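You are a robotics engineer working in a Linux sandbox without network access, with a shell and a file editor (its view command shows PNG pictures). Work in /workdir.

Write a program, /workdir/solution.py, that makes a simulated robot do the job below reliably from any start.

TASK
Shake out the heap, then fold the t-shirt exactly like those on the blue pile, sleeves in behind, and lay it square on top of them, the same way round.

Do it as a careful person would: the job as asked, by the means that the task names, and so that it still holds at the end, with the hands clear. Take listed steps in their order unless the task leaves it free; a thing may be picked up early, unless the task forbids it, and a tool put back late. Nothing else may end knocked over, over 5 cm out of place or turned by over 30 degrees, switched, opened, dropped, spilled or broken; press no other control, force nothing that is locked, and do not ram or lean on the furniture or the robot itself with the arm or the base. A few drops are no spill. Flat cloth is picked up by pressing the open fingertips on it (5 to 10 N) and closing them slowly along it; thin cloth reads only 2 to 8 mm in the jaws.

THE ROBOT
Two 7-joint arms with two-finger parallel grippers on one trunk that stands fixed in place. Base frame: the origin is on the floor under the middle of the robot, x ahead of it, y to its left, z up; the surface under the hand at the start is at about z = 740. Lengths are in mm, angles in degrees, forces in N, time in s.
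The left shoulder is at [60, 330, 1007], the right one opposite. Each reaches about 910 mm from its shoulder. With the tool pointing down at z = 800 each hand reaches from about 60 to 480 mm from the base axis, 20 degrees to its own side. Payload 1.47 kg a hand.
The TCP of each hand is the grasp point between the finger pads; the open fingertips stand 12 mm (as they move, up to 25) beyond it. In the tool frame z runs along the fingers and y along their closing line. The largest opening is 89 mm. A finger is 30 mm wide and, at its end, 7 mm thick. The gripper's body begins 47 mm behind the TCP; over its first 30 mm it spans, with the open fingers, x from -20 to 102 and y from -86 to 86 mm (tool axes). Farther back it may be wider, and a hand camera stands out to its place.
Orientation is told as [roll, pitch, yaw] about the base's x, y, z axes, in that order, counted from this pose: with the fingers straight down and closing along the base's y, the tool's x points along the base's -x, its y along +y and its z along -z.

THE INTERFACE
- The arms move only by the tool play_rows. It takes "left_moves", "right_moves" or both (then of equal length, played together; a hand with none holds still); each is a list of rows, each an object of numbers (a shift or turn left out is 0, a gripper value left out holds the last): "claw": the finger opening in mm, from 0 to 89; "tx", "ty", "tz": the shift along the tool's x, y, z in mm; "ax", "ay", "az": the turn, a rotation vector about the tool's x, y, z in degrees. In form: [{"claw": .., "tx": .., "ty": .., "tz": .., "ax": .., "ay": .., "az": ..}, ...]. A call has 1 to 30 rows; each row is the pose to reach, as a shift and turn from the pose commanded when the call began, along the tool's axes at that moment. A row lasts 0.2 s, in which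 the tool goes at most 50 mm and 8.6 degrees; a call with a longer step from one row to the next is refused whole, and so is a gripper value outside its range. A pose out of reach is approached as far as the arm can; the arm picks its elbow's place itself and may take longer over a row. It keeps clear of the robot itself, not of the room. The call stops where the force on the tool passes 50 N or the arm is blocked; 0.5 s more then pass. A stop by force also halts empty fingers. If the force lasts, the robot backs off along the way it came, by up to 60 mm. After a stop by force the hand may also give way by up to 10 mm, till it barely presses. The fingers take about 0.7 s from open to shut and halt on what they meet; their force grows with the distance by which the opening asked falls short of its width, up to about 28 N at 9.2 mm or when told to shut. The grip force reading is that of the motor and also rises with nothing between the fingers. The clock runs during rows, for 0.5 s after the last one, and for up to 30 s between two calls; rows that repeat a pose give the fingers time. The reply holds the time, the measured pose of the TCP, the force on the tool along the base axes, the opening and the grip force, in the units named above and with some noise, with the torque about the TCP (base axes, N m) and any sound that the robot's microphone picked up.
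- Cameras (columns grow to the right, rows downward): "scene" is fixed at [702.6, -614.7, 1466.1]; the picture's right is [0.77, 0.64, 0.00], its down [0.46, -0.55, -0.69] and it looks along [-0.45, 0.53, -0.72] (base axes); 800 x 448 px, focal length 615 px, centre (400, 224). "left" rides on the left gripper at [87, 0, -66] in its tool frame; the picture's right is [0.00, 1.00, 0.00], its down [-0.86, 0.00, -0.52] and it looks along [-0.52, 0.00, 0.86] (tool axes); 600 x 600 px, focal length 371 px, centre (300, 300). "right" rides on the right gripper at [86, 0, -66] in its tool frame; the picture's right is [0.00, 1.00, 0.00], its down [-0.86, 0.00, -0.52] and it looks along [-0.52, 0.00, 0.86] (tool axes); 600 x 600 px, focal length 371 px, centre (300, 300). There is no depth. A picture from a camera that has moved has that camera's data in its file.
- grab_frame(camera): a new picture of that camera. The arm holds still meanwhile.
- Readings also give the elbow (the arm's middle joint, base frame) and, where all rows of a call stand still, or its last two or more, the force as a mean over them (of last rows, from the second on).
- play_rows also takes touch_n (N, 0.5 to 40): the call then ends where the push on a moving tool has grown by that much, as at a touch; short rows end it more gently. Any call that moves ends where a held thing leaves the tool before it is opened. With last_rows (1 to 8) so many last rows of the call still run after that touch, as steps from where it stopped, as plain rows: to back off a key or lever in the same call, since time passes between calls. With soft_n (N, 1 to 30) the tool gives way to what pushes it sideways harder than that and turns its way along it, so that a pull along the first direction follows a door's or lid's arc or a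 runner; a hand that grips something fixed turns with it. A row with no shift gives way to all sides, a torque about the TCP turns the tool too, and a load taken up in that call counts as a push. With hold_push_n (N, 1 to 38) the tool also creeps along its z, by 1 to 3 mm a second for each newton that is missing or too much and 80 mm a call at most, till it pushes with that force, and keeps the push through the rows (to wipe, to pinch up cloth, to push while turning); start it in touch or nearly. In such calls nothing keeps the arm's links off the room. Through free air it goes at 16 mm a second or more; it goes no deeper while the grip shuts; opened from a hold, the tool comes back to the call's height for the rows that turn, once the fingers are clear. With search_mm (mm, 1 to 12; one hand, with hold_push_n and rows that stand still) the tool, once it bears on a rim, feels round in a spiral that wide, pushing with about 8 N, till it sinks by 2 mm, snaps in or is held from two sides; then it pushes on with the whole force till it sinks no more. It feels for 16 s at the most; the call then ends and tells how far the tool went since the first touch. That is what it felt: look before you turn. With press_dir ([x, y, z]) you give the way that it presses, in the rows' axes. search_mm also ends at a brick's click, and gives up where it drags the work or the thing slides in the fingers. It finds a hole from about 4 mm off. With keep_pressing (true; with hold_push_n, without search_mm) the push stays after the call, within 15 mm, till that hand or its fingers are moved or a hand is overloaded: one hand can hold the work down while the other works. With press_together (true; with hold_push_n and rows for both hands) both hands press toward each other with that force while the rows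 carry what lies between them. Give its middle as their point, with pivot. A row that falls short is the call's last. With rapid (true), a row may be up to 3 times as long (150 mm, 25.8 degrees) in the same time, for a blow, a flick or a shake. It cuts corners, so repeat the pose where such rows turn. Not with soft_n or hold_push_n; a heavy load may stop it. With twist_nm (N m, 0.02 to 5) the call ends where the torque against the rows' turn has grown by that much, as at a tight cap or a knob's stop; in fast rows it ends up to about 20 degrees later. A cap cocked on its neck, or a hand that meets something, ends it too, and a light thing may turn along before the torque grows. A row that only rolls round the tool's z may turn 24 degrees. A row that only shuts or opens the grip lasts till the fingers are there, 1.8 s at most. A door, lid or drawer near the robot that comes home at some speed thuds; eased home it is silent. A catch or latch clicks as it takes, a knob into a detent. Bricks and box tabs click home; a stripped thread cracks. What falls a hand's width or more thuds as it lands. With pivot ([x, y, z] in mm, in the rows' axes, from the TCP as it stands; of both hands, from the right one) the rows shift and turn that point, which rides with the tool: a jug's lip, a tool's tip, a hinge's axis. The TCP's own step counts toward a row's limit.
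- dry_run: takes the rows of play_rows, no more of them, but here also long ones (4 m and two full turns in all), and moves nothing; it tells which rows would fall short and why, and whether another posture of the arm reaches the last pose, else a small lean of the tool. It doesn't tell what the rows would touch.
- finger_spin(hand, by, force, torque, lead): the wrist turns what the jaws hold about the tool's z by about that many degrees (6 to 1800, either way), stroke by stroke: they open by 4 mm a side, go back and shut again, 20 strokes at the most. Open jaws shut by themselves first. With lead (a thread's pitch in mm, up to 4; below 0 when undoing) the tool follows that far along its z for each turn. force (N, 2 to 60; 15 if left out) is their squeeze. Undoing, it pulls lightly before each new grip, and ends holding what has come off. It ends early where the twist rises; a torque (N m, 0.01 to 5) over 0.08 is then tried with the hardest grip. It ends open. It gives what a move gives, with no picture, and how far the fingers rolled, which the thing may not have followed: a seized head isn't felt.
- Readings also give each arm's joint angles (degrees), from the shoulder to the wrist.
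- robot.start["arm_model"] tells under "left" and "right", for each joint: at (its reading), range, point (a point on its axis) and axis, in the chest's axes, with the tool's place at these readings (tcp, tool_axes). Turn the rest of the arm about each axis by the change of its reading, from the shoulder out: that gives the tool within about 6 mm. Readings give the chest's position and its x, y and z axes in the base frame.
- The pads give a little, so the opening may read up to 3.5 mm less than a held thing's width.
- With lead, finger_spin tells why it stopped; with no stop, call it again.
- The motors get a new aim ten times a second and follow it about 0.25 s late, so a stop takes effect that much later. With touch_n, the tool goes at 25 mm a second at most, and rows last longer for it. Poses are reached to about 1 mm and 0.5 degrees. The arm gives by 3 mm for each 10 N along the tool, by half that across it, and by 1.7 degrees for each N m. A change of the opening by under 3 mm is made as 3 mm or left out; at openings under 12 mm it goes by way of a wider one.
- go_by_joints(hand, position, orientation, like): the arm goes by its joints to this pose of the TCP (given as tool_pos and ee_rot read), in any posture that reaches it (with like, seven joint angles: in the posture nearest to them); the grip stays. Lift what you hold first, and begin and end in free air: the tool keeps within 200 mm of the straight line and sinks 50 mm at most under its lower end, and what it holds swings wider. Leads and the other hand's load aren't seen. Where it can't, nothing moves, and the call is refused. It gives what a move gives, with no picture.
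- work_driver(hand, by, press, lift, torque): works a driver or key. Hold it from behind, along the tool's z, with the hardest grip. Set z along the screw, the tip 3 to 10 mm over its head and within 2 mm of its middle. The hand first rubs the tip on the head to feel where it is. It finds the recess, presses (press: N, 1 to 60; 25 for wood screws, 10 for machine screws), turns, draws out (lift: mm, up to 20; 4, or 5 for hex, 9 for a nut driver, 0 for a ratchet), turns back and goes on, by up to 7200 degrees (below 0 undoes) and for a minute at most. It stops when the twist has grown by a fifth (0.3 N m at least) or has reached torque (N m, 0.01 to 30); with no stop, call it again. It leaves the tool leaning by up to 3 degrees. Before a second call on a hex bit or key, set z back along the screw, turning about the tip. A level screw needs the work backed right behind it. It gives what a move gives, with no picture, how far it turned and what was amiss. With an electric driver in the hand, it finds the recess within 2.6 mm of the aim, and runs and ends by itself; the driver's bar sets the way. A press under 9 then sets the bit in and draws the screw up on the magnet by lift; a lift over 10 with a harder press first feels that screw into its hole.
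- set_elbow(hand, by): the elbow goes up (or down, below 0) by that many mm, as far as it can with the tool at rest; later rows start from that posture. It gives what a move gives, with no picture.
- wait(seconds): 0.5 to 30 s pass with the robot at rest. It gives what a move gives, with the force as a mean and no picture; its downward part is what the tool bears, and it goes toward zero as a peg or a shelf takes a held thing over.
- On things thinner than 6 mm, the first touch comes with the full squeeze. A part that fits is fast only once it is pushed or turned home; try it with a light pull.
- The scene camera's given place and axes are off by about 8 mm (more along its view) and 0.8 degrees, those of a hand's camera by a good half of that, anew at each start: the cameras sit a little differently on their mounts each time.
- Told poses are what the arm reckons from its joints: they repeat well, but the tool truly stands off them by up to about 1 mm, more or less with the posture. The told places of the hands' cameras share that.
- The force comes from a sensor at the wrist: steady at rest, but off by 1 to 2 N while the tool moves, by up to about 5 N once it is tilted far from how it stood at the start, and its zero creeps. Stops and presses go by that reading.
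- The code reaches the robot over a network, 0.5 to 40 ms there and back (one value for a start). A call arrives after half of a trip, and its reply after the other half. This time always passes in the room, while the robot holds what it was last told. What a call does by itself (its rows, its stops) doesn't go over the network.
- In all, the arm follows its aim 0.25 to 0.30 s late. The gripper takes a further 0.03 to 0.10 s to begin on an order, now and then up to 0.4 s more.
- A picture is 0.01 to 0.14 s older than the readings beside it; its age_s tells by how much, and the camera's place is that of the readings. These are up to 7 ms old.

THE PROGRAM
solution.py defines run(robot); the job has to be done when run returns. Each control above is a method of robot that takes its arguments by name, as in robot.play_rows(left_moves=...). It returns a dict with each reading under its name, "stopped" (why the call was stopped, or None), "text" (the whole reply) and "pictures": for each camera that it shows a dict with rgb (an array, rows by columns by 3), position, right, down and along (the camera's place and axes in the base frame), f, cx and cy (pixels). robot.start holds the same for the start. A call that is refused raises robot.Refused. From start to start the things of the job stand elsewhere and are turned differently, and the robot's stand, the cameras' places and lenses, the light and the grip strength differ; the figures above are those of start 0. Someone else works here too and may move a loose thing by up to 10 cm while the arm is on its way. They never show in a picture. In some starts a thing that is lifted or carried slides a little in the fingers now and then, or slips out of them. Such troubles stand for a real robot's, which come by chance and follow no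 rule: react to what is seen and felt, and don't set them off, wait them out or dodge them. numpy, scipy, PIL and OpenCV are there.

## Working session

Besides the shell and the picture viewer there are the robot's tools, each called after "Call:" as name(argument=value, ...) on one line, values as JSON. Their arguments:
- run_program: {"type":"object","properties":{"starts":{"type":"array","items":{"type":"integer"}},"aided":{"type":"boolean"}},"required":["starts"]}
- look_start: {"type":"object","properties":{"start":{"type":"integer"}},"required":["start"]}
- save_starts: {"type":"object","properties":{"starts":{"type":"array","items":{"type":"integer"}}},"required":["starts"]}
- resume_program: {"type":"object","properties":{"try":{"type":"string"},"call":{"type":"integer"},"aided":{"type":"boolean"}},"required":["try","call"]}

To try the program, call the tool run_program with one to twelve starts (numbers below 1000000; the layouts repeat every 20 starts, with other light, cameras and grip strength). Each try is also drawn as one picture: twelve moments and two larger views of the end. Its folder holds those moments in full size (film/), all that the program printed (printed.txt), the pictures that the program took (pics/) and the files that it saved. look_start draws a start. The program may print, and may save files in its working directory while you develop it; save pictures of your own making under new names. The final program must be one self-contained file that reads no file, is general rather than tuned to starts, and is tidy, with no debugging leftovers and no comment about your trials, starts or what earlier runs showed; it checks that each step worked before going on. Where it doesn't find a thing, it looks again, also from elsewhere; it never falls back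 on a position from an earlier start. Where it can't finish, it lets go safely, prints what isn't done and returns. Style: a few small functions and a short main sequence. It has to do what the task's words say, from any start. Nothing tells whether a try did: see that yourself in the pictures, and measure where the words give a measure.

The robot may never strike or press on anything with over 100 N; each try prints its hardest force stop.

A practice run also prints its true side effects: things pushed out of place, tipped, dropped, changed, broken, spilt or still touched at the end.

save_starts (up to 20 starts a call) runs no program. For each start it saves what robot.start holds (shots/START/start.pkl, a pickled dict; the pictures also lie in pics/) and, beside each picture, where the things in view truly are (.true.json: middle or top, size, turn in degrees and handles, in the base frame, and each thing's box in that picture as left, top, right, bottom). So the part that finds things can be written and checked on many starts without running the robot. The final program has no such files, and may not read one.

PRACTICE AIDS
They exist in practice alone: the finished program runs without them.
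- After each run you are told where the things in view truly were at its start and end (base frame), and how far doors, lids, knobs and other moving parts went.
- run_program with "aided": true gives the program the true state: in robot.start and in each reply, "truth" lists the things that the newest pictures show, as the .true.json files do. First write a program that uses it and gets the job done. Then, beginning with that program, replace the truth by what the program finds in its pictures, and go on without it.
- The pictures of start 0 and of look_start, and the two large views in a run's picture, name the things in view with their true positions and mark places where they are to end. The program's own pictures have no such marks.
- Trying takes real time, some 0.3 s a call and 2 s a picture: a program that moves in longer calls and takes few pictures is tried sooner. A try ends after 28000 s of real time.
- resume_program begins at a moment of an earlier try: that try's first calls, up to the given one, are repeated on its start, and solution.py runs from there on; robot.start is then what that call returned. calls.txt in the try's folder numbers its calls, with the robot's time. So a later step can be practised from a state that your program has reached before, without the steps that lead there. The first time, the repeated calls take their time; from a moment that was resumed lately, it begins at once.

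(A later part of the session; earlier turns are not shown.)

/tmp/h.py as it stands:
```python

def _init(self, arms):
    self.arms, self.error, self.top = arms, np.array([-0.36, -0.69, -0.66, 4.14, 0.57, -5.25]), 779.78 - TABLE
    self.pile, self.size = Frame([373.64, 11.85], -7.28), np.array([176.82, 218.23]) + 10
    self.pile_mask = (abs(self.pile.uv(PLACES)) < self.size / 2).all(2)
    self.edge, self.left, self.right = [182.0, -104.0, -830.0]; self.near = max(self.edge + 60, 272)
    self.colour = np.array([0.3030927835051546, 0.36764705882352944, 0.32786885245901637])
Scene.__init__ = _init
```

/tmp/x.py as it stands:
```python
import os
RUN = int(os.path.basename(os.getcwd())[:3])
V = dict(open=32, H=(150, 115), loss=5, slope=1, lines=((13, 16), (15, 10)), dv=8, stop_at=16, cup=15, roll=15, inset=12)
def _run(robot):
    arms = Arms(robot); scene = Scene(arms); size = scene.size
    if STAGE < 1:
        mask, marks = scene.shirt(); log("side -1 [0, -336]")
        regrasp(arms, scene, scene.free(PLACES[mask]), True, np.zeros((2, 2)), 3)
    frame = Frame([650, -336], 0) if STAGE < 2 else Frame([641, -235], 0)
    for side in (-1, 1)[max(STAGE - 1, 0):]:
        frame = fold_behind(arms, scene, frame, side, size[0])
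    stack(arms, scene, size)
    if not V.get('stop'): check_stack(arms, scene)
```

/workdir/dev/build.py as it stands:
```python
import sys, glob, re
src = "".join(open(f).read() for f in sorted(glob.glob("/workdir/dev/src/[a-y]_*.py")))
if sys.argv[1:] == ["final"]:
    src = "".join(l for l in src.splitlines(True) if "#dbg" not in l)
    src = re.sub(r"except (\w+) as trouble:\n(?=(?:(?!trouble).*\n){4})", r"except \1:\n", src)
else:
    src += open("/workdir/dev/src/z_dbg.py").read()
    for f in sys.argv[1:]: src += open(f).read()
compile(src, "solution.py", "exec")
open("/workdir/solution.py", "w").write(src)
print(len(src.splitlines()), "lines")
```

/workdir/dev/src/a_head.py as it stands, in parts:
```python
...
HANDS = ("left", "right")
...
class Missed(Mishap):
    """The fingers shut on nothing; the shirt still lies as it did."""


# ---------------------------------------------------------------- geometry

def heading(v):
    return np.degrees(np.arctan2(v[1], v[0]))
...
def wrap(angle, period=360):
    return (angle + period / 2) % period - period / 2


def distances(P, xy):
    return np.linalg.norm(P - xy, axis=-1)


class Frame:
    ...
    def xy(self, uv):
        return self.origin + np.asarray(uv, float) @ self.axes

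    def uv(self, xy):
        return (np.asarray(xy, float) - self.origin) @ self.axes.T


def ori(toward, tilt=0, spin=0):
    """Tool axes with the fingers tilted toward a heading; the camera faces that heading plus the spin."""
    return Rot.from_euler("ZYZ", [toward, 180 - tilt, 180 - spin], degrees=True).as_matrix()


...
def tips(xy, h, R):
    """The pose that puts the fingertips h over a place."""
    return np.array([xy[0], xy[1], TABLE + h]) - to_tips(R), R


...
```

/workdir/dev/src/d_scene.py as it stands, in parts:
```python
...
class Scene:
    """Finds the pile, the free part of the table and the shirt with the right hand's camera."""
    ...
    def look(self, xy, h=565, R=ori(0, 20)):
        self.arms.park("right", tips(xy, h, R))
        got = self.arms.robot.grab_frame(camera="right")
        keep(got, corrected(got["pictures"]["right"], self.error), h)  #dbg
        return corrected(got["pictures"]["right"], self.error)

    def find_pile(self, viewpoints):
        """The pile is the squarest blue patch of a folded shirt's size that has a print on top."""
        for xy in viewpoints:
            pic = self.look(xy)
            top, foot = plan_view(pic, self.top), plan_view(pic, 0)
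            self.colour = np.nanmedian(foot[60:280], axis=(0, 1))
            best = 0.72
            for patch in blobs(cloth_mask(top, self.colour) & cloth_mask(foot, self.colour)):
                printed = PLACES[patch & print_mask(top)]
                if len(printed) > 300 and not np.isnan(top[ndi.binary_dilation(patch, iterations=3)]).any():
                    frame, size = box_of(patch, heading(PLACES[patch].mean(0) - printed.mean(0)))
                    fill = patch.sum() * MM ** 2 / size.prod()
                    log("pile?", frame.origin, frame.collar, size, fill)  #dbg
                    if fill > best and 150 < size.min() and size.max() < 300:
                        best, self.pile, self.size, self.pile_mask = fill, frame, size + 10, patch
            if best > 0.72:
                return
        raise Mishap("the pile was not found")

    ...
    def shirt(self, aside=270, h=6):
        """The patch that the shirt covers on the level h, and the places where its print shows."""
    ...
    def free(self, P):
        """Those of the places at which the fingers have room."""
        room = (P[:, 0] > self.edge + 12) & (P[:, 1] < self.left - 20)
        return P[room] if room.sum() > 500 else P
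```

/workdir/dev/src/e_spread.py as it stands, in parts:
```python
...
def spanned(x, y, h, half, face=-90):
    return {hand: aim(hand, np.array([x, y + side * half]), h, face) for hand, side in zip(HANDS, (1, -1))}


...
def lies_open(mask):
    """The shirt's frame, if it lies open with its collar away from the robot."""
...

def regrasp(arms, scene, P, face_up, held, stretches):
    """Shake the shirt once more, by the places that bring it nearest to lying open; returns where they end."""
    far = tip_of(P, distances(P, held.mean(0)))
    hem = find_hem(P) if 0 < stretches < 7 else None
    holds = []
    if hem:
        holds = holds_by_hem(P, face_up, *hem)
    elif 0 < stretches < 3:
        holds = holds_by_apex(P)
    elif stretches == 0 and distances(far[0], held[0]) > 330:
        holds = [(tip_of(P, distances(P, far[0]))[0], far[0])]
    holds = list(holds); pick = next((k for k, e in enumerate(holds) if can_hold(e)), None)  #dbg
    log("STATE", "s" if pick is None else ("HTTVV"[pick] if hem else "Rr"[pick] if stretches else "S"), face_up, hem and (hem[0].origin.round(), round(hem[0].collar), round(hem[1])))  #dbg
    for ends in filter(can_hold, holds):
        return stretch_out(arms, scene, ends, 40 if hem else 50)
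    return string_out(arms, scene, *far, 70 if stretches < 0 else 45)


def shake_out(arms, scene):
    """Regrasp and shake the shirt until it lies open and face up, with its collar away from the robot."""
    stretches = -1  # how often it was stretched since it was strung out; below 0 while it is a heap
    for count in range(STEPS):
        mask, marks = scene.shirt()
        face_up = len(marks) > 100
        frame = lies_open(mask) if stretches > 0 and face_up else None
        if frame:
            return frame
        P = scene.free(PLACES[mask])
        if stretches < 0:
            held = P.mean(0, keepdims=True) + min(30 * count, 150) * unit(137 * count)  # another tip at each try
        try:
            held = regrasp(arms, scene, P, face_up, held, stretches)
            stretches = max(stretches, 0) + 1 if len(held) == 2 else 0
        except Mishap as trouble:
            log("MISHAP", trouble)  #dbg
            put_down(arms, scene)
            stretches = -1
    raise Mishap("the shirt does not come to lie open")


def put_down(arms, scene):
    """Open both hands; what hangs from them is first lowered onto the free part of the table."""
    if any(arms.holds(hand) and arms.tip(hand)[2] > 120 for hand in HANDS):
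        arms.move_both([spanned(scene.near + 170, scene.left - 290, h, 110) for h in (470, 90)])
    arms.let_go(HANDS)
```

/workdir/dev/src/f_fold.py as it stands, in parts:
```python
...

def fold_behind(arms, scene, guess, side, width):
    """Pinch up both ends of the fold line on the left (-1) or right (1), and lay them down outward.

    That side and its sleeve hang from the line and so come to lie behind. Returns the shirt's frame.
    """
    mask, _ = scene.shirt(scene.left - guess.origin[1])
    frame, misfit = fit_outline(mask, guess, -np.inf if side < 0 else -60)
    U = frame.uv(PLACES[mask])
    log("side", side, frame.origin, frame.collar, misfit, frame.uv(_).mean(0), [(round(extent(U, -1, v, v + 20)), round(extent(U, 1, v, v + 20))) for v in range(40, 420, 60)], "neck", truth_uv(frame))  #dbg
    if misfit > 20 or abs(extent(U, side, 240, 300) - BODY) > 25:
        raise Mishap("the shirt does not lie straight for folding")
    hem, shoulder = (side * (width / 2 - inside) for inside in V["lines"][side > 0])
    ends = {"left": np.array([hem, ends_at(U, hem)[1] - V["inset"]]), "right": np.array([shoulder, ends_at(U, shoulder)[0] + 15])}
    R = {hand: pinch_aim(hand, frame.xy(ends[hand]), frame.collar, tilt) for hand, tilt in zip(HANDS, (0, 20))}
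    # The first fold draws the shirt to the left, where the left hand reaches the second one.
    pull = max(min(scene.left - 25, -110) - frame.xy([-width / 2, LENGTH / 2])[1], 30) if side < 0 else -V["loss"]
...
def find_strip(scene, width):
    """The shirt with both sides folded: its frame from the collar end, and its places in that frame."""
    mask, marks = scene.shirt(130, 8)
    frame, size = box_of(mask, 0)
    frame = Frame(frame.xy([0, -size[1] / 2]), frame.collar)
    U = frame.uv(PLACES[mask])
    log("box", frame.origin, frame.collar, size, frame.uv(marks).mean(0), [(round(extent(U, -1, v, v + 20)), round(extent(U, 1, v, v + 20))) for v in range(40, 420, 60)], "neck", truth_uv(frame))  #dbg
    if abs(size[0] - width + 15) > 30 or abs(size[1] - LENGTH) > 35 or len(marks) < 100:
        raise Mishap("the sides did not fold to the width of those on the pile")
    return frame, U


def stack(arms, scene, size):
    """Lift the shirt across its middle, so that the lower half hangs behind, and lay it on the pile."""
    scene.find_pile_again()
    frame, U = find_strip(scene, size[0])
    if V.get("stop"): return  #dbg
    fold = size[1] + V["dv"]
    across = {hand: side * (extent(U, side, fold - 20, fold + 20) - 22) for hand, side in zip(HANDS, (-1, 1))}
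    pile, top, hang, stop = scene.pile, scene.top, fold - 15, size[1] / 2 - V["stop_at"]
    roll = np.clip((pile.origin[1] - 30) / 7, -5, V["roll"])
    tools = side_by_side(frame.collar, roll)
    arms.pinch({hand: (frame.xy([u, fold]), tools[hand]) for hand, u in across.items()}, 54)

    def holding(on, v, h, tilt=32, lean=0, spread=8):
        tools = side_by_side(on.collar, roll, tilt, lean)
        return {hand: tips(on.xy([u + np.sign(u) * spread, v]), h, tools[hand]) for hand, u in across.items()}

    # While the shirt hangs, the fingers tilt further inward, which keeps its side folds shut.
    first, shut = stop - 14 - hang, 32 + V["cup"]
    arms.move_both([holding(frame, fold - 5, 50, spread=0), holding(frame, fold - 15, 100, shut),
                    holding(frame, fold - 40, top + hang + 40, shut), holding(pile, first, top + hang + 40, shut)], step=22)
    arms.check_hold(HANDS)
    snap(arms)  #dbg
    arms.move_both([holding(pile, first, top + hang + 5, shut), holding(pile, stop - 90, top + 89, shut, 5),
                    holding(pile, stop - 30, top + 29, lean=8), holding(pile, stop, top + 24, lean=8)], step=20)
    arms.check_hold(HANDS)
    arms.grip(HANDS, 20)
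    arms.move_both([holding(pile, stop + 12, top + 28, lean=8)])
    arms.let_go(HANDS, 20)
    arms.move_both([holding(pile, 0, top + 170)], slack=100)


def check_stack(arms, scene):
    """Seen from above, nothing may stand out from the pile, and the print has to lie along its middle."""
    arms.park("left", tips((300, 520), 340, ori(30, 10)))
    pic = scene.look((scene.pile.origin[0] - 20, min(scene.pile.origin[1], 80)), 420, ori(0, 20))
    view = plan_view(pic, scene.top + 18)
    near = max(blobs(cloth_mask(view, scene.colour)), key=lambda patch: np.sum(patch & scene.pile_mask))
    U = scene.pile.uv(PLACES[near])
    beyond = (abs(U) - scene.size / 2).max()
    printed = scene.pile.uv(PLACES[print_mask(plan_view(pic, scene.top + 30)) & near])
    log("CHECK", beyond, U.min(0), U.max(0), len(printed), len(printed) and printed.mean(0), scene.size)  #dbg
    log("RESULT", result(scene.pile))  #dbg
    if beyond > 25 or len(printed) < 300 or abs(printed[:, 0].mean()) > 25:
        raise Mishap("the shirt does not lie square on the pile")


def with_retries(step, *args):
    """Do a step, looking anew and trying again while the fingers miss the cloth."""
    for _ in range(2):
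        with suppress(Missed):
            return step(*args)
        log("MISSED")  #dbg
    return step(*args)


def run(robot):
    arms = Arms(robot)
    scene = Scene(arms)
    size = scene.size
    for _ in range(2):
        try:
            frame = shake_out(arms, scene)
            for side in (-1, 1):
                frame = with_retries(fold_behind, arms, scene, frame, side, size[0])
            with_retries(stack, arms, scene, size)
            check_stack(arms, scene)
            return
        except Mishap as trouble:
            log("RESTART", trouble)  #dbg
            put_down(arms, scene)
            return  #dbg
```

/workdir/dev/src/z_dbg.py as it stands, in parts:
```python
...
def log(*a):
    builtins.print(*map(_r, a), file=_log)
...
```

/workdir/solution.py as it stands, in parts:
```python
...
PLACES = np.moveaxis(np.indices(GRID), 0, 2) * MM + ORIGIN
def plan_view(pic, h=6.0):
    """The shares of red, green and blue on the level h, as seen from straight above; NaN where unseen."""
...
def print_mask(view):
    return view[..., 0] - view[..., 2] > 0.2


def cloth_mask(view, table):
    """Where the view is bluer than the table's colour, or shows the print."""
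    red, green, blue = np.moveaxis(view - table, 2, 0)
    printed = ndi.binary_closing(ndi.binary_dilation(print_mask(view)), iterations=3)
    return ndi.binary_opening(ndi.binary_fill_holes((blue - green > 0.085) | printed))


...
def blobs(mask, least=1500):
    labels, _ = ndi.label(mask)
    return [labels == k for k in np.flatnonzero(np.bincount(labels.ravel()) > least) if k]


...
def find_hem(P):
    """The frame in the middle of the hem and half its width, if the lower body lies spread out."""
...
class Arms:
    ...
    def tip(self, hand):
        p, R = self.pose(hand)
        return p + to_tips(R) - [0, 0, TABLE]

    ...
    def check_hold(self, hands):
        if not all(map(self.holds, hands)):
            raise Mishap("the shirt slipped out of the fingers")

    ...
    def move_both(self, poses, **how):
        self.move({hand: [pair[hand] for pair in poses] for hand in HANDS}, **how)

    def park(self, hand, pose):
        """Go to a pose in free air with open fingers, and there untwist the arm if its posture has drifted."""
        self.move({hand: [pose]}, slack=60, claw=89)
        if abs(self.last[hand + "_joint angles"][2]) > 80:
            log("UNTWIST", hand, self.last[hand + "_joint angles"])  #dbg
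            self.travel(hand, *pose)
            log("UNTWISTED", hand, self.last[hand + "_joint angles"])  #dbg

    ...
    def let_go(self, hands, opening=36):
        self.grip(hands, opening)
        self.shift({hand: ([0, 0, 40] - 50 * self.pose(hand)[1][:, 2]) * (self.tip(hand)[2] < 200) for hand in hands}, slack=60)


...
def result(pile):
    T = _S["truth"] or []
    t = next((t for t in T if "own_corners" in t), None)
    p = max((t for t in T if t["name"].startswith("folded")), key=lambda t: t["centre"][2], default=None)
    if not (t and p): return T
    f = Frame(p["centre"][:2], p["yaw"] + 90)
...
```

View /tmp/m.png

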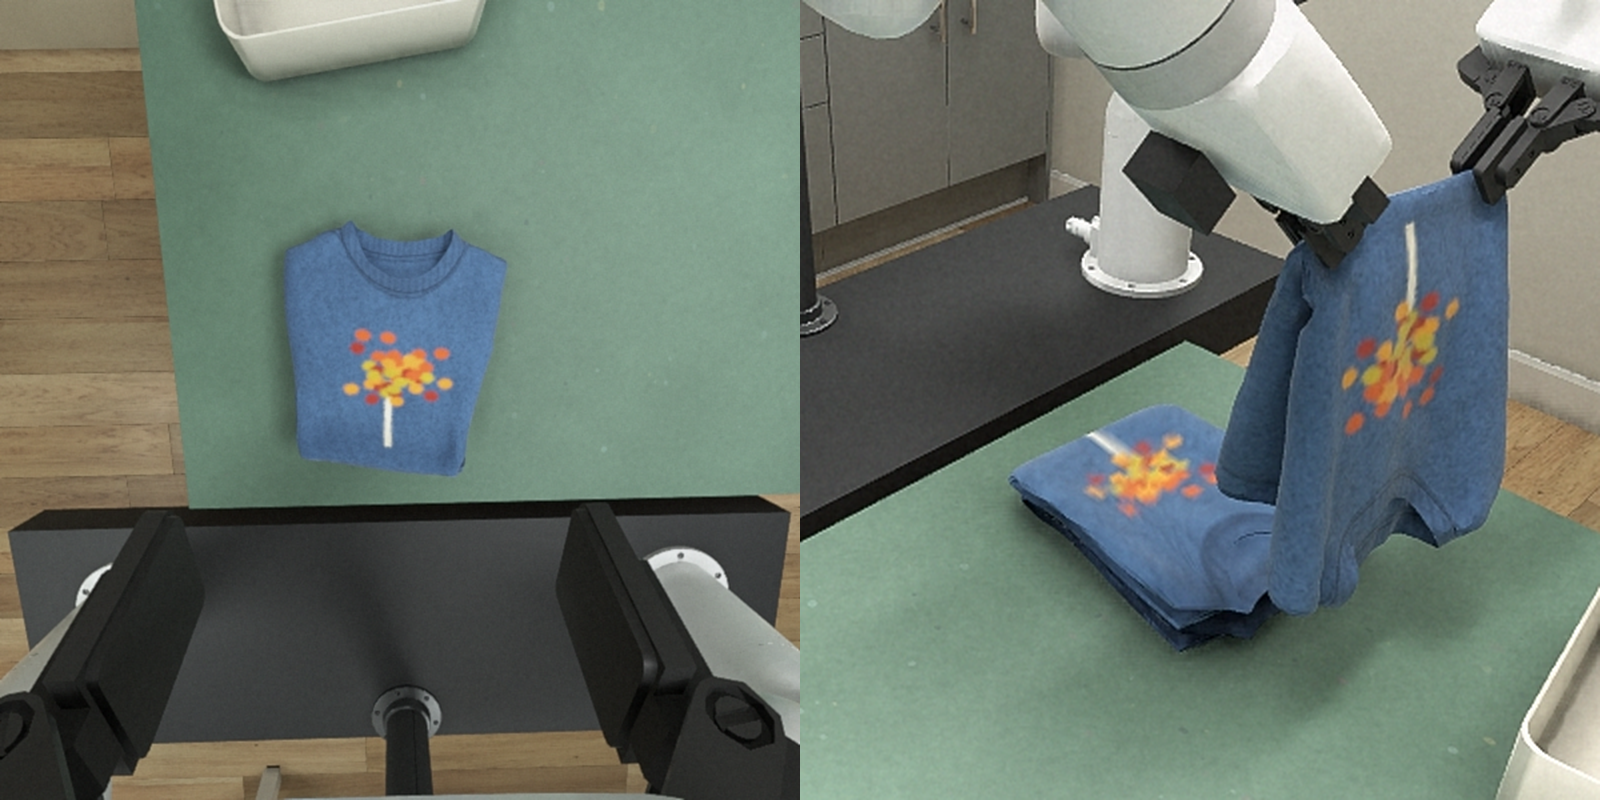

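```bash
cd /workdir; cat > /tmp/s.py <<'EOF'
STAGE=1
V.update({52: dict(lines=((10, 26), (12, 21))), 53: dict(lines=((10, 22), (12, 17)), cup=19)}[RUN]); log(V)
EOF
python3 dev/build.py /tmp/h.py /tmp/x.py /tmp/s.py
```

```text
779 lines
```

Call:
resume_program(try="050_start37", call=110, aided=true)

```text
start 37: the program ran to its end; ended at 373 s after 59 calls; force stops 0; side effects: none; picture: runs/052_start37/film.png
truly, at the start (base frame, mm): blue painting t-shirt middle [518.0, -241.0, 772.0], its own corners (two of the hem, then the upper outer ends) [[439.0, -245.0, 741.0], [511.0, -236.0, 741.0], [567.0, -339.0, 741.0], [463.0, -164.0, 741.0]], the middle of its top edge [602.0, -263.0, 745.0], 20% lying open; folded painting t-shirt middle [372.0, 12.0, 771.0], turned -97.0 degrees; folded painting t-shirt middle [382.0, 9.0, 750.0], turned -99.0 degrees; washing basket middle [796.0, 51.0, 782.0], turned 98.0 degrees
truly, at the end (base frame, mm): blue painting t-shirt middle [353.0, 14.0, 796.0], its own corners (two of the hem, then the upper outer ends) [[435.0, 106.0, 789.0], [396.0, -47.0, 791.0], [407.0, -29.0, 783.0], [391.0, 9.0, 786.0]], the middle of its top edge [476.0, -2.0, 783.0], 30% lying open; folded painting t-shirt middle [372.0, 12.0, 771.0], turned -97.0 degrees; folded painting t-shirt middle [382.0, 9.0, 750.0], turned -99.0 degrees
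```

Call:
resume_program(try="050_start37", call=110, aided=true)

```text
start 37: the program ran to its end; ended at 380 s after 59 calls; force stops 0; side effects: none; picture: runs/053_start37/film.png
truly, at the start (base frame, mm): blue painting t-shirt middle [518.0, -241.0, 772.0], its own corners (two of the hem, then the upper outer ends) [[439.0, -245.0, 741.0], [511.0, -236.0, 741.0], [567.0, -339.0, 741.0], [463.0, -164.0, 741.0]], the middle of its top edge [602.0, -263.0, 745.0], 20% lying open; folded painting t-shirt middle [372.0, 12.0, 771.0], turned -97.0 degrees; folded painting t-shirt middle [382.0, 9.0, 750.0], turned -99.0 degrees; washing basket middle [796.0, 51.0, 782.0], turned 98.0 degrees
truly, at the end (base frame, mm): blue painting t-shirt middle [354.0, 14.0, 795.0], its own corners (two of the hem, then the upper outer ends) [[438.0, 84.0, 787.0], [406.0, -57.0, 787.0], [410.0, -23.0, 783.0], [386.0, 23.0, 791.0]], the middle of its top edge [478.0, 2.0, 783.0], 31% lying open; folded painting t-shirt middle [372.0, 12.0, 771.0], turned -97.0 degrees; folded painting t-shirt middle [382.0, 9.0, 750.0], turned -99.0 degrees
```

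```bash
cd /workdir; for r in 052 053; do grep -E "^(box|SNAP|CHECK|RESULT|Trace|.*Error|side)" runs/${r}_start37/log.txt | cut -c1-260; done; python3 dev/show.py 052_start37 053_start37
```

```text
side -1 [671.45, -352.91] -2.05 6.34 [0.6, 145.26] [[165, 163], [189, 189], [167, 193], [157, 156], [155, 156], [155, 158], [157, 160]] neck [-5.0, 12.0]
side 1 [682.02, -216.48] -2.82 6.66 [1.38, 144.48] [[76, 177], [78, 245], [79, 208], [79, 157], [79, 158], [79, 159], [81, 161]] neck [-7.0, 13.0]
box [694.75, -214.76] -0.81 [166.43, 435.82] [5.84, 141.6] [[68, 76], [71, 79], [72, 78], [74, 81], [75, 83], [78, 82], [83, 83]] neck [4.0, 13.0]
SNAP half 63.56 [[-82.0, 21.0, -182.0], [33.0, 39.0, -172.0], [27.0, 23.0, -163.0], [-9.0, 27.0, -131.0]]
CHECK 13.55 [-107.14, -117.34] [103.44, 127.23] 637 [10.29, 21.95] [187.16, 227.94]
RESULT {'corners': [[85.0, 113.0], [89.0, -104.0], [-83.0, -100.0], [-76.0, 117.0]], 'neck': [1.0, -105.0], 'own': [[-101.0, -51.0], [56.0, -31.0], [36.0, -40.0], [1.0, -19.0]], 'top': 821.0, 'est': [[-2.0, 1.0], -1]}
side -1 [672.12, -350.66] -1.54 5.6 [2.01, 145.65] [[165, 163], [188, 191], [166, 194], [157, 156], [155, 157], [156, 157], [158, 158]] neck [-3.0, 12.0]
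side 1 [682.76, -223.39] -3.54 5.67 [-0.21, 143.62] [[82, 179], [83, 244], [84, 207], [85, 157], [85, 157], [84, 159], [81, 162]] neck [-8.0, 12.0]
box [696.05, -230.25] -2.68 [166.13, 437.51] [1.8, 141.17] [[82, 76], [82, 79], [82, 78], [82, 81], [81, 82], [82, 83], [83, 83]] neck [-8.0, 11.0]
SNAP half 65.61 [[-57.0, 14.0, -181.0], [43.0, 32.0, -167.0], [27.0, 23.0, -161.0], [-8.0, 22.0, -121.0]]
CHECK 13.28 [-100.25, -116.44] [102.99, 126.78] 623 [5.12, 21.74] [186.86, 227.0]
RESULT {'corners': [[84.0, 112.0], [94.0, -101.0], [-100.0, -93.0], [-85.0, 114.0]], 'neck': [-3.0, -106.0], 'own': [[-80.0, -57.0], [64.0, -42.0], [30.0, -42.0], [-13.0, -13.0]], 'top': 820.0, 'est': [[-1.0, -0.0], 0]}
```

View /tmp/m.png

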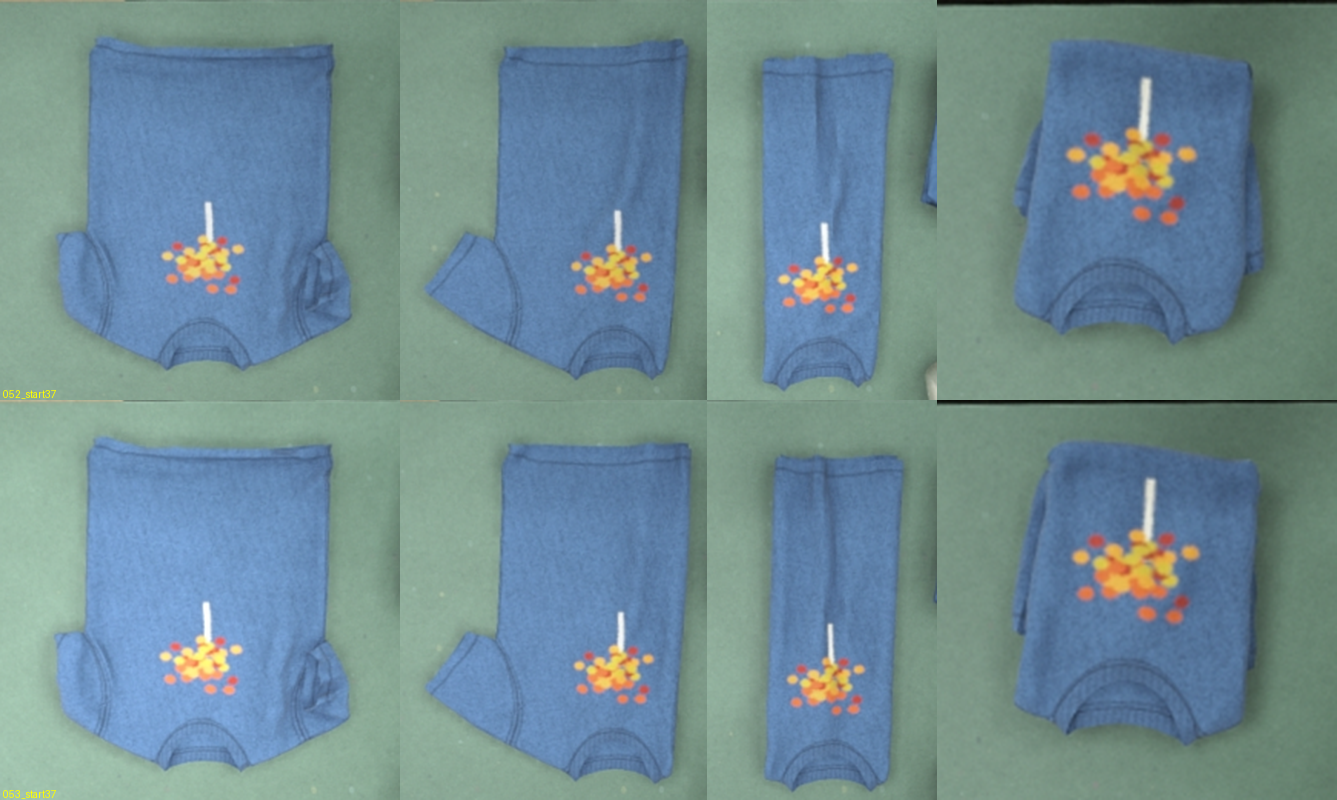

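```bash
cd /workdir; cp -r dev/src dev/src_053; python3 - <<'EOF'
import re
def sub(f, a, b):
    p='/workdir/dev/src/'+f; s=open(p).read(); assert s.count(a)==1, (f, a, s.count(a)); open(p,'w').write(s.replace(a,b))
sub('a_head.py', '''    """The fingers shut on nothing; the shirt still lies as it did."""
''', '''    """The fingers shut on nothing; the shirt still lies as it did."""


class Askew(Mishap):
    """The shirt lies on the pile, but not neatly."""
''')
sub('e_spread.py', '''def regrasp(arms, scene, P, face_up, held, stretches):''', '''def regrasp(arms, scene, P, face_up, hem, held, stretches):''')
sub('e_spread.py', '''    hem = find_hem(P) if 0 < stretches < 7 else None
    holds = []''', '''    holds = []''')
sub('e_spread.py', '''    for count in range(STEPS):
        mask, marks = scene.shirt()
        face_up = len(marks) > 100
        frame = lies_open(mask) if stretches > 0 and face_up else None
        if frame:
            return frame
        P = scene.free(PLACES[mask])
''', '''    smoothed = False  # whether it was last shaken by a hem that lay toward the robot, which leaves that hem flat
    for count in range(STEPS):
        mask, marks = scene.shirt()
        face_up = len(marks) > 100
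        frame = lies_open(mask) if stretches > 0 and smoothed and face_up else None
        if frame:
            return frame
        P = scene.free(PLACES[mask])
        hem = find_hem(P) if 0 < stretches < 9 else None
        smoothed = hem and face_up and abs(wrap(hem[0].collar)) < 30
''')
sub('e_spread.py', "regrasp(arms, scene, P, face_up, held, stretches)\n            stretches", "regrasp(arms, scene, P, face_up, hem, held, stretches)\n            stretches")
sub('d_scene.py', '''                        best, self.pile, self.size, self.pile_mask = fill, frame, size + 10, patch
''', '''                        best, self.pile, self.size, self.pile_mask = fill, frame, size + 10, patch
                        self.printed = frame.uv(printed)
''')
s=open('/workdir/dev/src/f_fold.py').read()
i=s.index('def check_stack')
s=s[:i]+'''def check_stack(arms, scene):
    """Seen from above, nothing may stand out from the pile, and the print has to lie where the pile's did."""
    arms.park("left", tips((300, 520), 340, ori(30, 10)))
    pic = scene.look((scene.pile.origin[0] - 20, min(scene.pile.origin[1], 80)), 420, ori(0, 20))
    view = plan_view(pic, scene.top + 18)
    whole = max(blobs(cloth_mask(view, scene.colour)), key=lambda patch: np.sum(patch & scene.pile_mask), default=scene.pile_mask)
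    U = scene.pile.uv(PLACES[whole])
    beyond = (abs(U) - scene.size / 2).max(0)
    printed = scene.pile.uv(PLACES[print_mask(plan_view(pic, scene.top + 30)) & whole])
    log("CHECK", beyond, U.min(0), U.max(0), len(printed), len(printed) and printed.mean(0), len(scene.printed), scene.printed.mean(0), scene.size)  #dbg
    log("RESULT", result(scene.pile))  #dbg
    if (beyond > [15, 19]).any() or len(printed) < 0.7 * len(scene.printed) or distances(printed.mean(0), scene.printed.mean(0)) > 25:
        raise Askew("the shirt does not lie square on the pile")


def with_retries(step, *args):
    """Do a step, looking anew and trying again while the fingers miss the cloth."""
    for _ in range(2):
        with suppress(Missed):
            return step(*args)
        log("MISSED")  #dbg
    return step(*args)


def fold_and_stack(arms, scene):
    frame = shake_out(arms, scene)
    for side in (-1, 1):
        frame = with_retries(fold_behind, arms, scene, frame, side)
    with_retries(stack, arms, scene)
    check_stack(arms, scene)


def run(robot):
    arms, scene = Arms(robot), None
    for tries_left in reversed(range(ATTEMPTS)):
        try:
            scene = scene or Scene(arms)
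            return fold_and_stack(arms, scene)
        except Mishap as trouble:
            print("Starting over:" if tries_left else "Not done:", trouble)
            log("RESTART", trouble)  #dbg
            with suppress(Mishap):
                if tries_left and isinstance(trouble, Askew):
                    with_retries(string_out, arms, scene, scene.pile.xy([0, 50]), 0, scene.top + 70)
            put_down(arms, scene)
'''
s=s.replace('def fold_behind(arms, scene, guess, side, width):','def fold_behind(arms, scene, guess, side):').replace('''    mask, _ = scene.shirt(scene.left - guess.origin[1])
''','''    mask, _ = scene.shirt(scene.left - guess.origin[1])
    width = scene.size[0]
''').replace('def stack(arms, scene, size):','def stack(arms, scene):').replace('''    frame, U = find_strip(scene, size[0])
''','''    size = scene.size
    frame, U = find_strip(scene, size[0])
''').replace('abs(size[0] - width + 15) > 30','abs(size[0] - width + 25) > 30').replace('''holding(pile, stop, top + 24, lean=8)], step=20)
    arms.check_hold(HANDS)
''','''holding(pile, stop, top + 24, lean=8)], step=20)
''')
open('/workdir/dev/src/f_fold.py','w').write(s)
sub('e_spread.py', '''    if any(arms.holds(hand) and arms.tip(hand)[2] > 120 for hand in HANDS):
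        arms.move_both([spanned(scene.near + 170, scene.left - 290, h, 110) for h in (470, 90)])
    arms.let_go(HANDS)
''', '''    with suppress(Mishap):
        if any(arms.holds(hand) and arms.tip(hand)[2] > 120 for hand in HANDS):
            arms.move_both([spanned(scene.near + 170, scene.left - 290, h, 110) for h in (470, 90)])
    with suppress(Mishap):
        arms.let_go(HANDS)
''')
EOF
cat > /tmp/v.py <<'EOF'
import os
_k = int(os.getcwd().split("start")[-1])
STEPS, ATTEMPTS = 14, 1
V = dict(open=32, H=(150, 115), loss=5, slope=1, lines=[((16, 21), (17, 16)), ((19, 22), (19, 17))][_k % 2], dv=8, stop_at=16, cup=17, roll=15, inset=12)
log("VAR", V)
EOF
cat > dev/summ.py <<'EOF'
import sys,glob,re
for d in sorted(glob.glob(f'/workdir/runs/{sys.argv[1]}_start*'),key=lambda d:int(d.split('start')[1])):
    L=open(d+'/log.txt').read().splitlines()
    seq=[]
    for l in L:
        if l.startswith('STATE'): w=l.split(); seq.append(w[1]+('' if w[2]=='False' else '^'))
        if l.startswith('MISHAP'): seq.append('!')
        if l.startswith('SPAN'): seq.append('(%d)'%float(l.split()[1]))
        if l.startswith('side '): seq.append(' F')
        if l.startswith('RESTART'): seq.append(' || ')
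    print(d.split('/')[-1],''.join(seq))
    for l in L:
        if re.match(sys.argv[2] if sys.argv[2:] else r'room|side|MISHAP|RESTART|MISSED|CHECK|RESULT|Traceback|\w*Error|SHORT|box',l): print('    ',l.replace('.0,',',').replace('.0]',']')[:250])
EOF
python3 dev/build.py /tmp/v.py; python3 -m pyflakes solution.py 2>/dev/null | head
```

```text
776 lines
```

Call:
run_program(starts=[60,61,62,63,64,65,66,67,68,69,73,78], aided=true)

```text
start 60: the program ran to its end; ended at 591 s after 251 calls; force stops 0; side effects: none; picture: runs/054_start60/film.png
truly, at the start (base frame, mm): blue painting t-shirt middle [512.0, -259.0, 772.0], its own corners (two of the hem, then the upper outer ends) [[591.0, -254.0, 741.0], [519.0, -263.0, 741.0], [463.0, -161.0, 741.0], [567.0, -336.0, 741.0]], the middle of its top edge [428.0, -237.0, 745.0], 21% lying open; folded painting t-shirt middle [370.0, 54.0, 771.0], turned -113.0 degrees; folded painting t-shirt middle [379.0, 58.0, 750.0], turned -116.0 degrees
truly, at the end (base frame, mm): blue painting t-shirt middle [386.0, -297.0, 748.0], its own corners (two of the hem, then the upper outer ends) [[272.0, -432.0, 752.0], [354.0, -347.0, 742.0], [645.0, -327.0, 754.0], [248.0, -156.0, 765.0]], the middle of its top edge [472.0, -140.0, 742.0], 65% lying open; folded painting t-shirt middle [370.0, 54.0, 771.0], turned -113.0 degrees; folded painting t-shirt middle [379.0, 58.0, 750.0], turned -116.0 degrees
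Not done: the shirt does not come to lie open

start 61: the program ran to its end; ended at 623 s after 257 calls; force stops 0; side effects: none; picture: runs/054_start61/film.png
truly, at the start (base frame, mm): blue painting t-shirt middle [512.0, -209.0, 772.0], its own corners (two of the hem, then the upper outer ends) [[591.0, -205.0, 741.0], [519.0, -214.0, 741.0], [463.0, -111.0, 741.0], [567.0, -286.0, 741.0]], the middle of its top edge [428.0, -187.0, 745.0], 21% lying open; folded painting t-shirt middle [422.0, 51.0, 771.0], turned -109.0 degrees; folded painting t-shirt middle [432.0, 54.0, 750.0], turned -112.0 degrees; washing basket middle [785.0, 124.0, 782.0], turned 92.0 degrees
truly, at the end (base frame, mm): blue painting t-shirt middle [389.0, -372.0, 745.0], its own corners (two of the hem, then the upper outer ends) [[509.0, -168.0, 742.0], [272.0, -128.0, 753.0], [382.0, -453.0, 750.0], [598.0, -494.0, 741.0]], the middle of its top edge [346.0, -573.0, 742.0], 79% lying open; folded painting t-shirt middle [422.0, 51.0, 771.0], turned -109.0 degrees; folded painting t-shirt middle [432.0, 54.0, 750.0], turned -112.0 degrees
Not done: the shirt does not come to lie open

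start 62: the program ran to its end; ended at 433 s after 193 calls; force stops 0; side effects: none; picture: runs/054_start62/film.png
truly, at the start (base frame, mm): blue painting t-shirt middle [515.0, -263.0, 775.0], its own corners (two of the hem, then the upper outer ends) [[508.0, -307.0, 741.0], [488.0, -257.0, 742.0], [506.0, -147.0, 741.0], [573.0, -302.0, 741.0]], the middle of its top edge [516.0, -233.0, 796.0], 18% lying open; folded painting t-shirt middle [400.0, 73.0, 771.0], turned -82.0 degrees; folded painting t-shirt middle [411.0, 84.0, 750.0], turned -85.0 degrees; washing basket middle [755.0, 98.0, 782.0], turned 82.0 degrees
truly, at the end (base frame, mm): blue painting t-shirt middle [476.0, -204.0, 750.0], its own corners (two of the hem, then the upper outer ends) [[254.0, -203.0, 743.0], [269.0, -217.0, 749.0], [591.0, -250.0, 741.0], [573.0, -233.0, 741.0]], the middle of its top edge [678.0, -182.0, 742.0], 49% lying open
Not done: the pile was not found

start 63: the program ran to its end; ended at 618 s after 255 calls; force stops 0; side effects: none; picture: runs/054_start63/film.png
truly, at the start (base frame, mm): blue painting t-shirt middle [518.0, -291.0, 772.0], its own corners (two of the hem, then the upper outer ends) [[439.0, -295.0, 741.0], [511.0, -286.0, 741.0], [567.0, -389.0, 741.0], [463.0, -214.0, 741.0]], the middle of its top edge [602.0, -313.0, 745.0], 20% lying open; folded painting t-shirt middle [371.0, -23.0, 771.0], turned -75.0 degrees; folded painting t-shirt middle [381.0, -11.0, 750.0], turned -78.0 degrees
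truly, at the end (base frame, mm): blue painting t-shirt middle [343.0, -426.0, 750.0], its own corners (two of the hem, then the upper outer ends) [[250.0, -546.0, 749.0], [568.0, -576.0, 748.0], [328.0, -587.0, 749.0], [236.0, -218.0, 752.0]], the middle of its top edge [336.0, -375.0, 750.0], 42% lying open; folded painting t-shirt middle [371.0, -23.0, 771.0], turned -75.0 degrees; folded painting t-shirt middle [381.0, -11.0, 750.0], turned -78.0 degrees
Not done: the shirt does not come to lie open

start 64: the program ran to its end; ended at 631 s after 263 calls; force stops 0; side effects: none; picture: runs/054_start64/film.png
truly, at the start (base frame, mm): blue painting t-shirt middle [515.0, -137.0, 775.0], its own corners (two of the hem, then the upper outer ends) [[522.0, -93.0, 741.0], [542.0, -143.0, 742.0], [525.0, -252.0, 741.0], [457.0, -97.0, 741.0]], the middle of its top edge [514.0, -167.0, 796.0], 18% lying open; folded painting t-shirt middle [431.0, 165.0, 771.0], turned -104.0 degrees; folded painting t-shirt middle [441.0, 164.0, 750.0], turned -107.0 degrees
truly, at the end (base frame, mm): blue painting t-shirt middle [392.0, -247.0, 745.0], its own corners (two of the hem, then the upper outer ends) [[484.0, -35.0, 742.0], [296.0, -14.0, 754.0], [388.0, -345.0, 750.0], [608.0, -366.0, 746.0]], the middle of its top edge [355.0, -448.0, 742.0], 79% lying open; folded painting t-shirt middle [431.0, 165.0, 771.0], turned -104.0 degrees; folded painting t-shirt middle [441.0, 164.0, 750.0], turned -107.0 degrees
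Not done: the shirt does not come to lie open

start 65: the program ran to its end; ended at 610 s after 255 calls; force stops 0; side effects: none; picture: runs/054_start65/film.png
truly, at the start (base frame, mm): blue painting t-shirt middle [515.0, -187.0, 775.0], its own corners (two of the hem, then the upper outer ends) [[522.0, -143.0, 741.0], [542.0, -193.0, 742.0], [525.0, -302.0, 741.0], [457.0, -147.0, 741.0]], the middle of its top edge [514.0, -217.0, 796.0], 18% lying open; folded painting t-shirt middle [437.0, 121.0, 771.0], turned -76.0 degrees; folded painting t-shirt middle [447.0, 133.0, 750.0], turned -79.0 degrees; washing basket middle [771.0, 132.0, 782.0], turned 92.0 degrees
truly, at the end (base frame, mm): blue painting t-shirt middle [361.0, -271.0, 745.0], its own corners (two of the hem, then the upper outer ends) [[575.0, -119.0, 742.0], [546.0, -409.0, 746.0], [277.0, -512.0, 756.0], [285.0, -25.0, 755.0]], the middle of its top edge [345.0, -273.0, 746.0], 72% lying open; folded painting t-shirt middle [437.0, 121.0, 771.0], turned -76.0 degrees; folded painting t-shirt middle [447.0, 133.0, 750.0], turned -79.0 degrees
Not done: the shirt does not come to lie open

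start 66: the program ran to its end; ended at 655 s after 275 calls; force stops 0; side effects: none; picture: runs/054_start66/film.png
truly, at the start (base frame, mm): blue painting t-shirt middle [515.0, -263.0, 775.0], its own corners (two of the hem, then the upper outer ends) [[508.0, -307.0, 741.0], [488.0, -257.0, 742.0], [505.0, -147.0, 741.0], [573.0, -303.0, 741.0]], the middle of its top edge [516.0, -233.0, 796.0], 18% lying open; folded painting t-shirt middle [351.0, 76.0, 771.0], turned -83.0 degrees; folded painting t-shirt middle [362.0, 85.0, 750.0], turned -86.0 degrees
truly, at the end (base frame, mm): blue painting t-shirt middle [459.0, -300.0, 745.0], its own corners (two of the hem, then the upper outer ends) [[248.0, -132.0, 759.0], [251.0, -434.0, 754.0], [567.0, -539.0, 744.0], [575.0, -83.0, 748.0]], the middle of its top edge [654.0, -297.0, 742.0], 95% lying open; folded painting t-shirt middle [351.0, 76.0, 771.0], turned -83.0 degrees; folded painting t-shirt middle [362.0, 85.0, 750.0], turned -86.0 degrees
Not done: the shirt does not come to lie open

start 67: the program ran to its end; ended at 398 s after 174 calls; force stops 0; side effects: none; picture: runs/054_start67/film.png
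truly, at the start (base frame, mm): blue painting t-shirt middle [518.0, -241.0, 772.0], its own corners (two of the hem, then the upper outer ends) [[439.0, -245.0, 741.0], [511.0, -236.0, 741.0], [568.0, -339.0, 741.0], [463.0, -164.0, 741.0]], the middle of its top edge [602.0, -263.0, 745.0], 20% lying open; folded painting t-shirt middle [379.0, 36.0, 771.0], turned -61.0 degrees; folded painting t-shirt middle [385.0, 41.0, 750.0], turned -64.0 degrees; washing basket middle [792.0, 75.0, 782.0], turned 91.0 degrees
truly, at the end (base frame, mm): blue painting t-shirt middle [367.0, 31.0, 797.0], its own corners (two of the hem, then the upper outer ends) [[402.0, 98.0, 789.0], [418.0, 18.0, 790.0], [431.0, 55.0, 787.0], [426.0, 77.0, 790.0]], the middle of its top edge [467.0, 88.0, 786.0], 31% lying open; folded painting t-shirt middle [379.0, 36.0, 771.0], turned -61.0 degrees; folded painting t-shirt middle [385.0, 41.0, 750.0], turned -64.0 degrees
Not done: the shirt does not lie square on the pile

start 68: the program ran to its end; ended at 501 s after 215 calls; force stops 0; side effects: none; picture: runs/054_start68/film.png
truly, at the start (base frame, mm): blue painting t-shirt middle [512.0, -259.0, 772.0], its own corners (two of the hem, then the upper outer ends) [[591.0, -254.0, 741.0], [519.0, -263.0, 741.0], [463.0, -161.0, 741.0], [567.0, -336.0, 741.0]], the middle of its top edge [428.0, -237.0, 745.0], 21% lying open; folded painting t-shirt middle [347.0, 98.0, 771.0], turned -89.0 degrees; folded painting t-shirt middle [357.0, 102.0, 750.0], turned -91.0 degrees
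truly, at the end (base frame, mm): blue painting t-shirt middle [332.0, 103.0, 799.0], its own corners (two of the hem, then the upper outer ends) [[382.0, 141.0, 788.0], [391.0, 22.0, 783.0], [356.0, 77.0, 806.0], [414.0, 169.0, 783.0]], the middle of its top edge [466.0, 58.0, 790.0], 33% lying open; folded painting t-shirt middle [347.0, 98.0, 771.0], turned -89.0 degrees; folded painting t-shirt middle [357.0, 102.0, 750.0], turned -91.0 degrees
Not done: a hand fell short of its aim

start 69: the program ran to its end; ended at 13 s after 10 calls; force stops 0; side effects: none; picture: runs/054_start69/film.png
truly, at the start (base frame, mm): blue painting t-shirt middle [518.0, -241.0, 772.0], its own corners (two of the hem, then the upper outer ends) [[439.0, -245.0, 741.0], [511.0, -236.0, 741.0], [567.0, -339.0, 741.0], [463.0, -164.0, 741.0]], the middle of its top edge [602.0, -263.0, 745.0], 20% lying open; folded painting t-shirt middle [393.0, 62.0, 771.0], turned -63.0 degrees; folded painting t-shirt middle [399.0, 67.0, 750.0], turned -66.0 degrees
truly, at the end (base frame, mm): blue painting t-shirt middle [518.0, -241.0, 772.0], its own corners (two of the hem, then the upper outer ends) [[439.0, -245.0, 741.0], [511.0, -236.0, 741.0], [567.0, -339.0, 741.0], [463.0, -164.0, 741.0]], the middle of its top edge [602.0, -263.0, 745.0], 20% lying open
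Not done: the pile was not found

start 73: the program ran to its end; ended at 607 s after 246 calls; force stops 0; side effects: none; picture: runs/054_start73/film.png
truly, at the start (base frame, mm): blue painting t-shirt middle [615.0, -213.0, 775.0], its own corners (two of the hem, then the upper outer ends) [[608.0, -256.0, 741.0], [588.0, -207.0, 742.0], [606.0, -97.0, 741.0], [673.0, -252.0, 741.0]], the middle of its top edge [616.0, -183.0, 796.0], 18% lying open; folded painting t-shirt middle [468.0, 146.0, 771.0], turned -84.0 degrees; folded painting t-shirt middle [480.0, 154.0, 750.0], turned -87.0 degrees
truly, at the end (base frame, mm): blue painting t-shirt middle [542.0, -375.0, 754.0], its own corners (two of the hem, then the upper outer ends) [[535.0, -574.0, 742.0], [540.0, -428.0, 759.0], [523.0, -110.0, 756.0], [583.0, -579.0, 758.0]], the middle of its top edge [467.0, -352.0, 753.0], 38% lying open; folded painting t-shirt middle [468.0, 146.0, 771.0], turned -84.0 degrees; folded painting t-shirt middle [480.0, 154.0, 750.0], turned -87.0 degrees
Not done: the shirt does not come to lie open

start 78: the program ran to its end; ended at 418 s after 187 calls; force stops 0; side effects: none; picture: runs/054_start78/film.png
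truly, at the start (base frame, mm): blue painting t-shirt middle [565.0, -163.0, 775.0], its own corners (two of the hem, then the upper outer ends) [[558.0, -207.0, 741.0], [538.0, -157.0, 742.0], [556.0, -47.0, 741.0], [623.0, -202.0, 741.0]], the middle of its top edge [566.0, -133.0, 796.0], 18% lying open; folded painting t-shirt middle [430.0, 110.0, 771.0], turned -78.0 degrees; folded painting t-shirt middle [441.0, 122.0, 750.0], turned -80.0 degrees
truly, at the end (base frame, mm): blue painting t-shirt middle [410.0, 109.0, 796.0], its own corners (two of the hem, then the upper outer ends) [[451.0, 175.0, 786.0], [486.0, 30.0, 792.0], [467.0, 82.0, 783.0], [459.0, 109.0, 787.0]], the middle of its top edge [530.0, 128.0, 783.0], 30% lying open; folded painting t-shirt middle [430.0, 110.0, 771.0], turned -78.0 degrees; folded painting t-shirt middle [441.0, 122.0, 750.0], turned -80.0 degrees
Not done: the shirt does not lie square on the pile
```

```bash
cd /workdir; python3 dev/summ.py 054
```

```text
054_start60 ssS(504)R(463)H(286)T(368)V^(442)V^(470)V^(477)s^ssS(439)R(301) || 
     room 182.0 -80.0 -830.0
     RESTART the shirt does not come to lie open
054_start61 ssS(410)H(277)T(374)s^S^(470)H(275)H^!s^S(513)R(411)H(304)T(398) || 
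     room 184.0 -78.0 -778.0
     MISHAP the fingers did not get hold of the shirt
     RESTART the shirt does not come to lie open
054_start62 ssS(495)H(458)T^(366)H^(262)H^(278) F F || 
     room 176.0 -42.0 -834.0
     side -1 [675.36, -274.23] 2.53 8.13 [1.05, 158.42] [[173, 163], [175, 196], [168, 191], [159, 160], [159, 158], [158, 151], [165, 144]] neck [0, 11]
     side 1 [673.55, -178.39] 2.06 6.36 [-1.19, 159.26] [[87, 174], [90, 240], [88, 206], [87, 149], [81, 160], [75, 161], [73, 153]] neck [-8, 7]
     RESTART the pile was not found
054_start63 sS(447)R^(417)T^(306)!sS(420)H(352)r^(484)sS(421)T^(300)!sS(493)R(357) || 
     room 186.0 -148.0 -878.0
     MISHAP a place is out of the left hand's reach
     MISHAP a place is out of the left hand's reach
     RESTART the shirt does not come to lie open
054_start64 sS^(512)R(457)H(298)T(369)V^(339)T^(301)H^!s^!s^S(505)R(476)H(304)T(367) || 
     room 182.0 38.0 -730.0
     MISHAP the fingers did not get hold of the shirt
     MISHAP the fingers did not get hold of the shirt
     RESTART the shirt does not come to lie open
054_start65 sS(513)R(471)H(288)T(364)V^(466)s^S(449)R(325)H^(316)H^!s^S(518)R^(472) || 
     room 188.0 -2.0 -778.0
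     SHORT ['left hand out of reach, approached as far as the arm can: row 17 (row 17: the arm would meet the other arm; short by 31.0 mm and 1.0 degrees)'] [[62.7, 43.5, 23.1, 78.4, -52.5, 57.5, 91.7]]
     MISHAP a hand fell short of its aim
     RESTART the shirt does not come to lie open
054_start66 ssS(483)R(367)T^(305)H^(297)H^(307)H^(309)H^(315)H^(319)H^(320)s^S(474)H(300) || 
     room 180.0 -64.0 -834.0
     RESTART the shirt does not come to lie open
054_start67 sS(516)R^(477)H(280)H^(292) F F || 
     room 180.0 -100.0 -832.0
     side -1 [661.96, -377.57] -4.02 7.03 [4.75, 138.79] [[168, 165], [196, 187], [163, 197], [160, 156], [158, 158], [157, 160], [157, 159]] neck [-10, 17]
     side 1 [680.69, -227.62] -6.77 11.84 [-0.94, 138.02] [[86, 181], [86, 240], [83, 203], [82, 157], [80, 157], [76, 160], [73, 163]] neck [-15, 21]
     box [672.79, -235.79] -7.7 [171.19, 437.39] [5.44, 134.2] [[85, 83], [83, 83], [81, 83], [81, 84], [81, 85], [77, 85], [69, 85]] neck [-8, 21]
     CHECK [13.8, 8.89] [-107.5, -119.03] [106.67, 124.02] 632 [11.56, 9.23] 491 [2.24, 34.24] [187.4, 230.25]
     RESULT {'corners': [[-86, 110], [84, 120], [106, -98], [-100, -96]], 'neck': [-3, -102], 'own': [[-43, -50], [35, -25], [9, -55], [-13, -61]], 'top': 816, 'est': [[-4, 1], -2]}
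     RESTART the shirt does not lie square on the pile
054_start68 ssS(502)R(481)H(306)T(365)V^(253)H^(309) F F || 
     room 176.0 -62.0 -832.0
     side -1 [648.87, -328.14] -4.42 9.0 [-22.37, 137.32] [[150, 159], [164, 184], [160, 158], [150, 157], [158, 157], [159, 160], [166, 73]] neck [52, 8]
     side 1 [686.77, -184.08] -0.73 8.48 [3.59, 164.99] [[65, 147], [69, 197], [74, 190], [77, 169], [78, 164], [84, 159], [91, 155]] neck [75, 4]
     box [713.88, -198.78] -1.95 [176.69, 461.94] [-0.21, 167.64] [[77, 75], [77, 81], [83, 83], [87, 85], [85, 87], [87, 87], [87, 81]] neck [56, 1]
     SHORT ['left hand out of reach, approached as far as the arm can: row 1 (row 1: joint 4 at its end (1 is at the shoulder); short by 16.0 mm and 0.0 degrees)'] [[69.9, -110, -85.9, 181, -85.6, 87, -20.7], [38.4, -10.2, 27.5, 157, 126.2, 17.9, -147.7]]
     RESTART a hand fell short of its aim
054_start69  || 
     RESTART the pile was not found
054_start73 ssS(463)R(389)T^(309)H^(342)H^!s^S^(487)R^(391)H(301)H^(278)!ss || 
     room 286.0 -42.0 -784.0
     SHORT ['left hand out of reach, approached as far as the arm can: row 1 (row 1: joint 1 at its end (1 is at the shoulder); short by 22.0 mm and 0.0 degrees)'] [[175.4, -82.6, -91.2, 104.5, -83.5, 87.1, 7.1], [-26, -14.7, 8.6, 162.3, 4.2, 32.5, 71.4]]
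     MISHAP a hand fell short of its aim
     MISHAP a place is out of the left hand's reach
     RESTART the shirt does not come to lie open
054_start78 ssS(483)H(351)H(296)H^(307) F F || 
     room 236.0 -8.0 -728.0
     side -1 [680.72, -272.97] -1.46 4.8 [-9.5, 148.13] [[166, 159], [196, 178], [193, 169], [155, 155], [156, 159], [158, 158], [163, 154]] neck [3, 10]
     side 1 [700.15, -192.67] -2.45 5.49 [-2.81, 147.82] [[73, 166], [76, 215], [78, 202], [79, 162], [79, 162], [76, 158], [72, 153]] neck [10, 8]
     box [698.47, -208.12] -4.37 [165.39, 432.71] [-0.9, 146.38] [[80, 80], [80, 83], [83, 80], [81, 80], [79, 82], [76, 82], [74, 82]] neck [6, 11]
     CHECK [21.95, 12.64] [-104.37, -119.37] [117.13, 128.59] 584 [0.67, 25.09] 414 [3.82, 35.71] [190.37, 231.91]
     RESULT {'corners': [[-83, 120], [70, 124], [86, -97], [-102, -93]], 'neck': [3, -102], 'own': [[-59, -34], [90, -38], [35, -30], [7, -28]], 'top': 820, 'est': [[-6, 2], -2]}
     RESTART the shirt does not lie square on the pile
```

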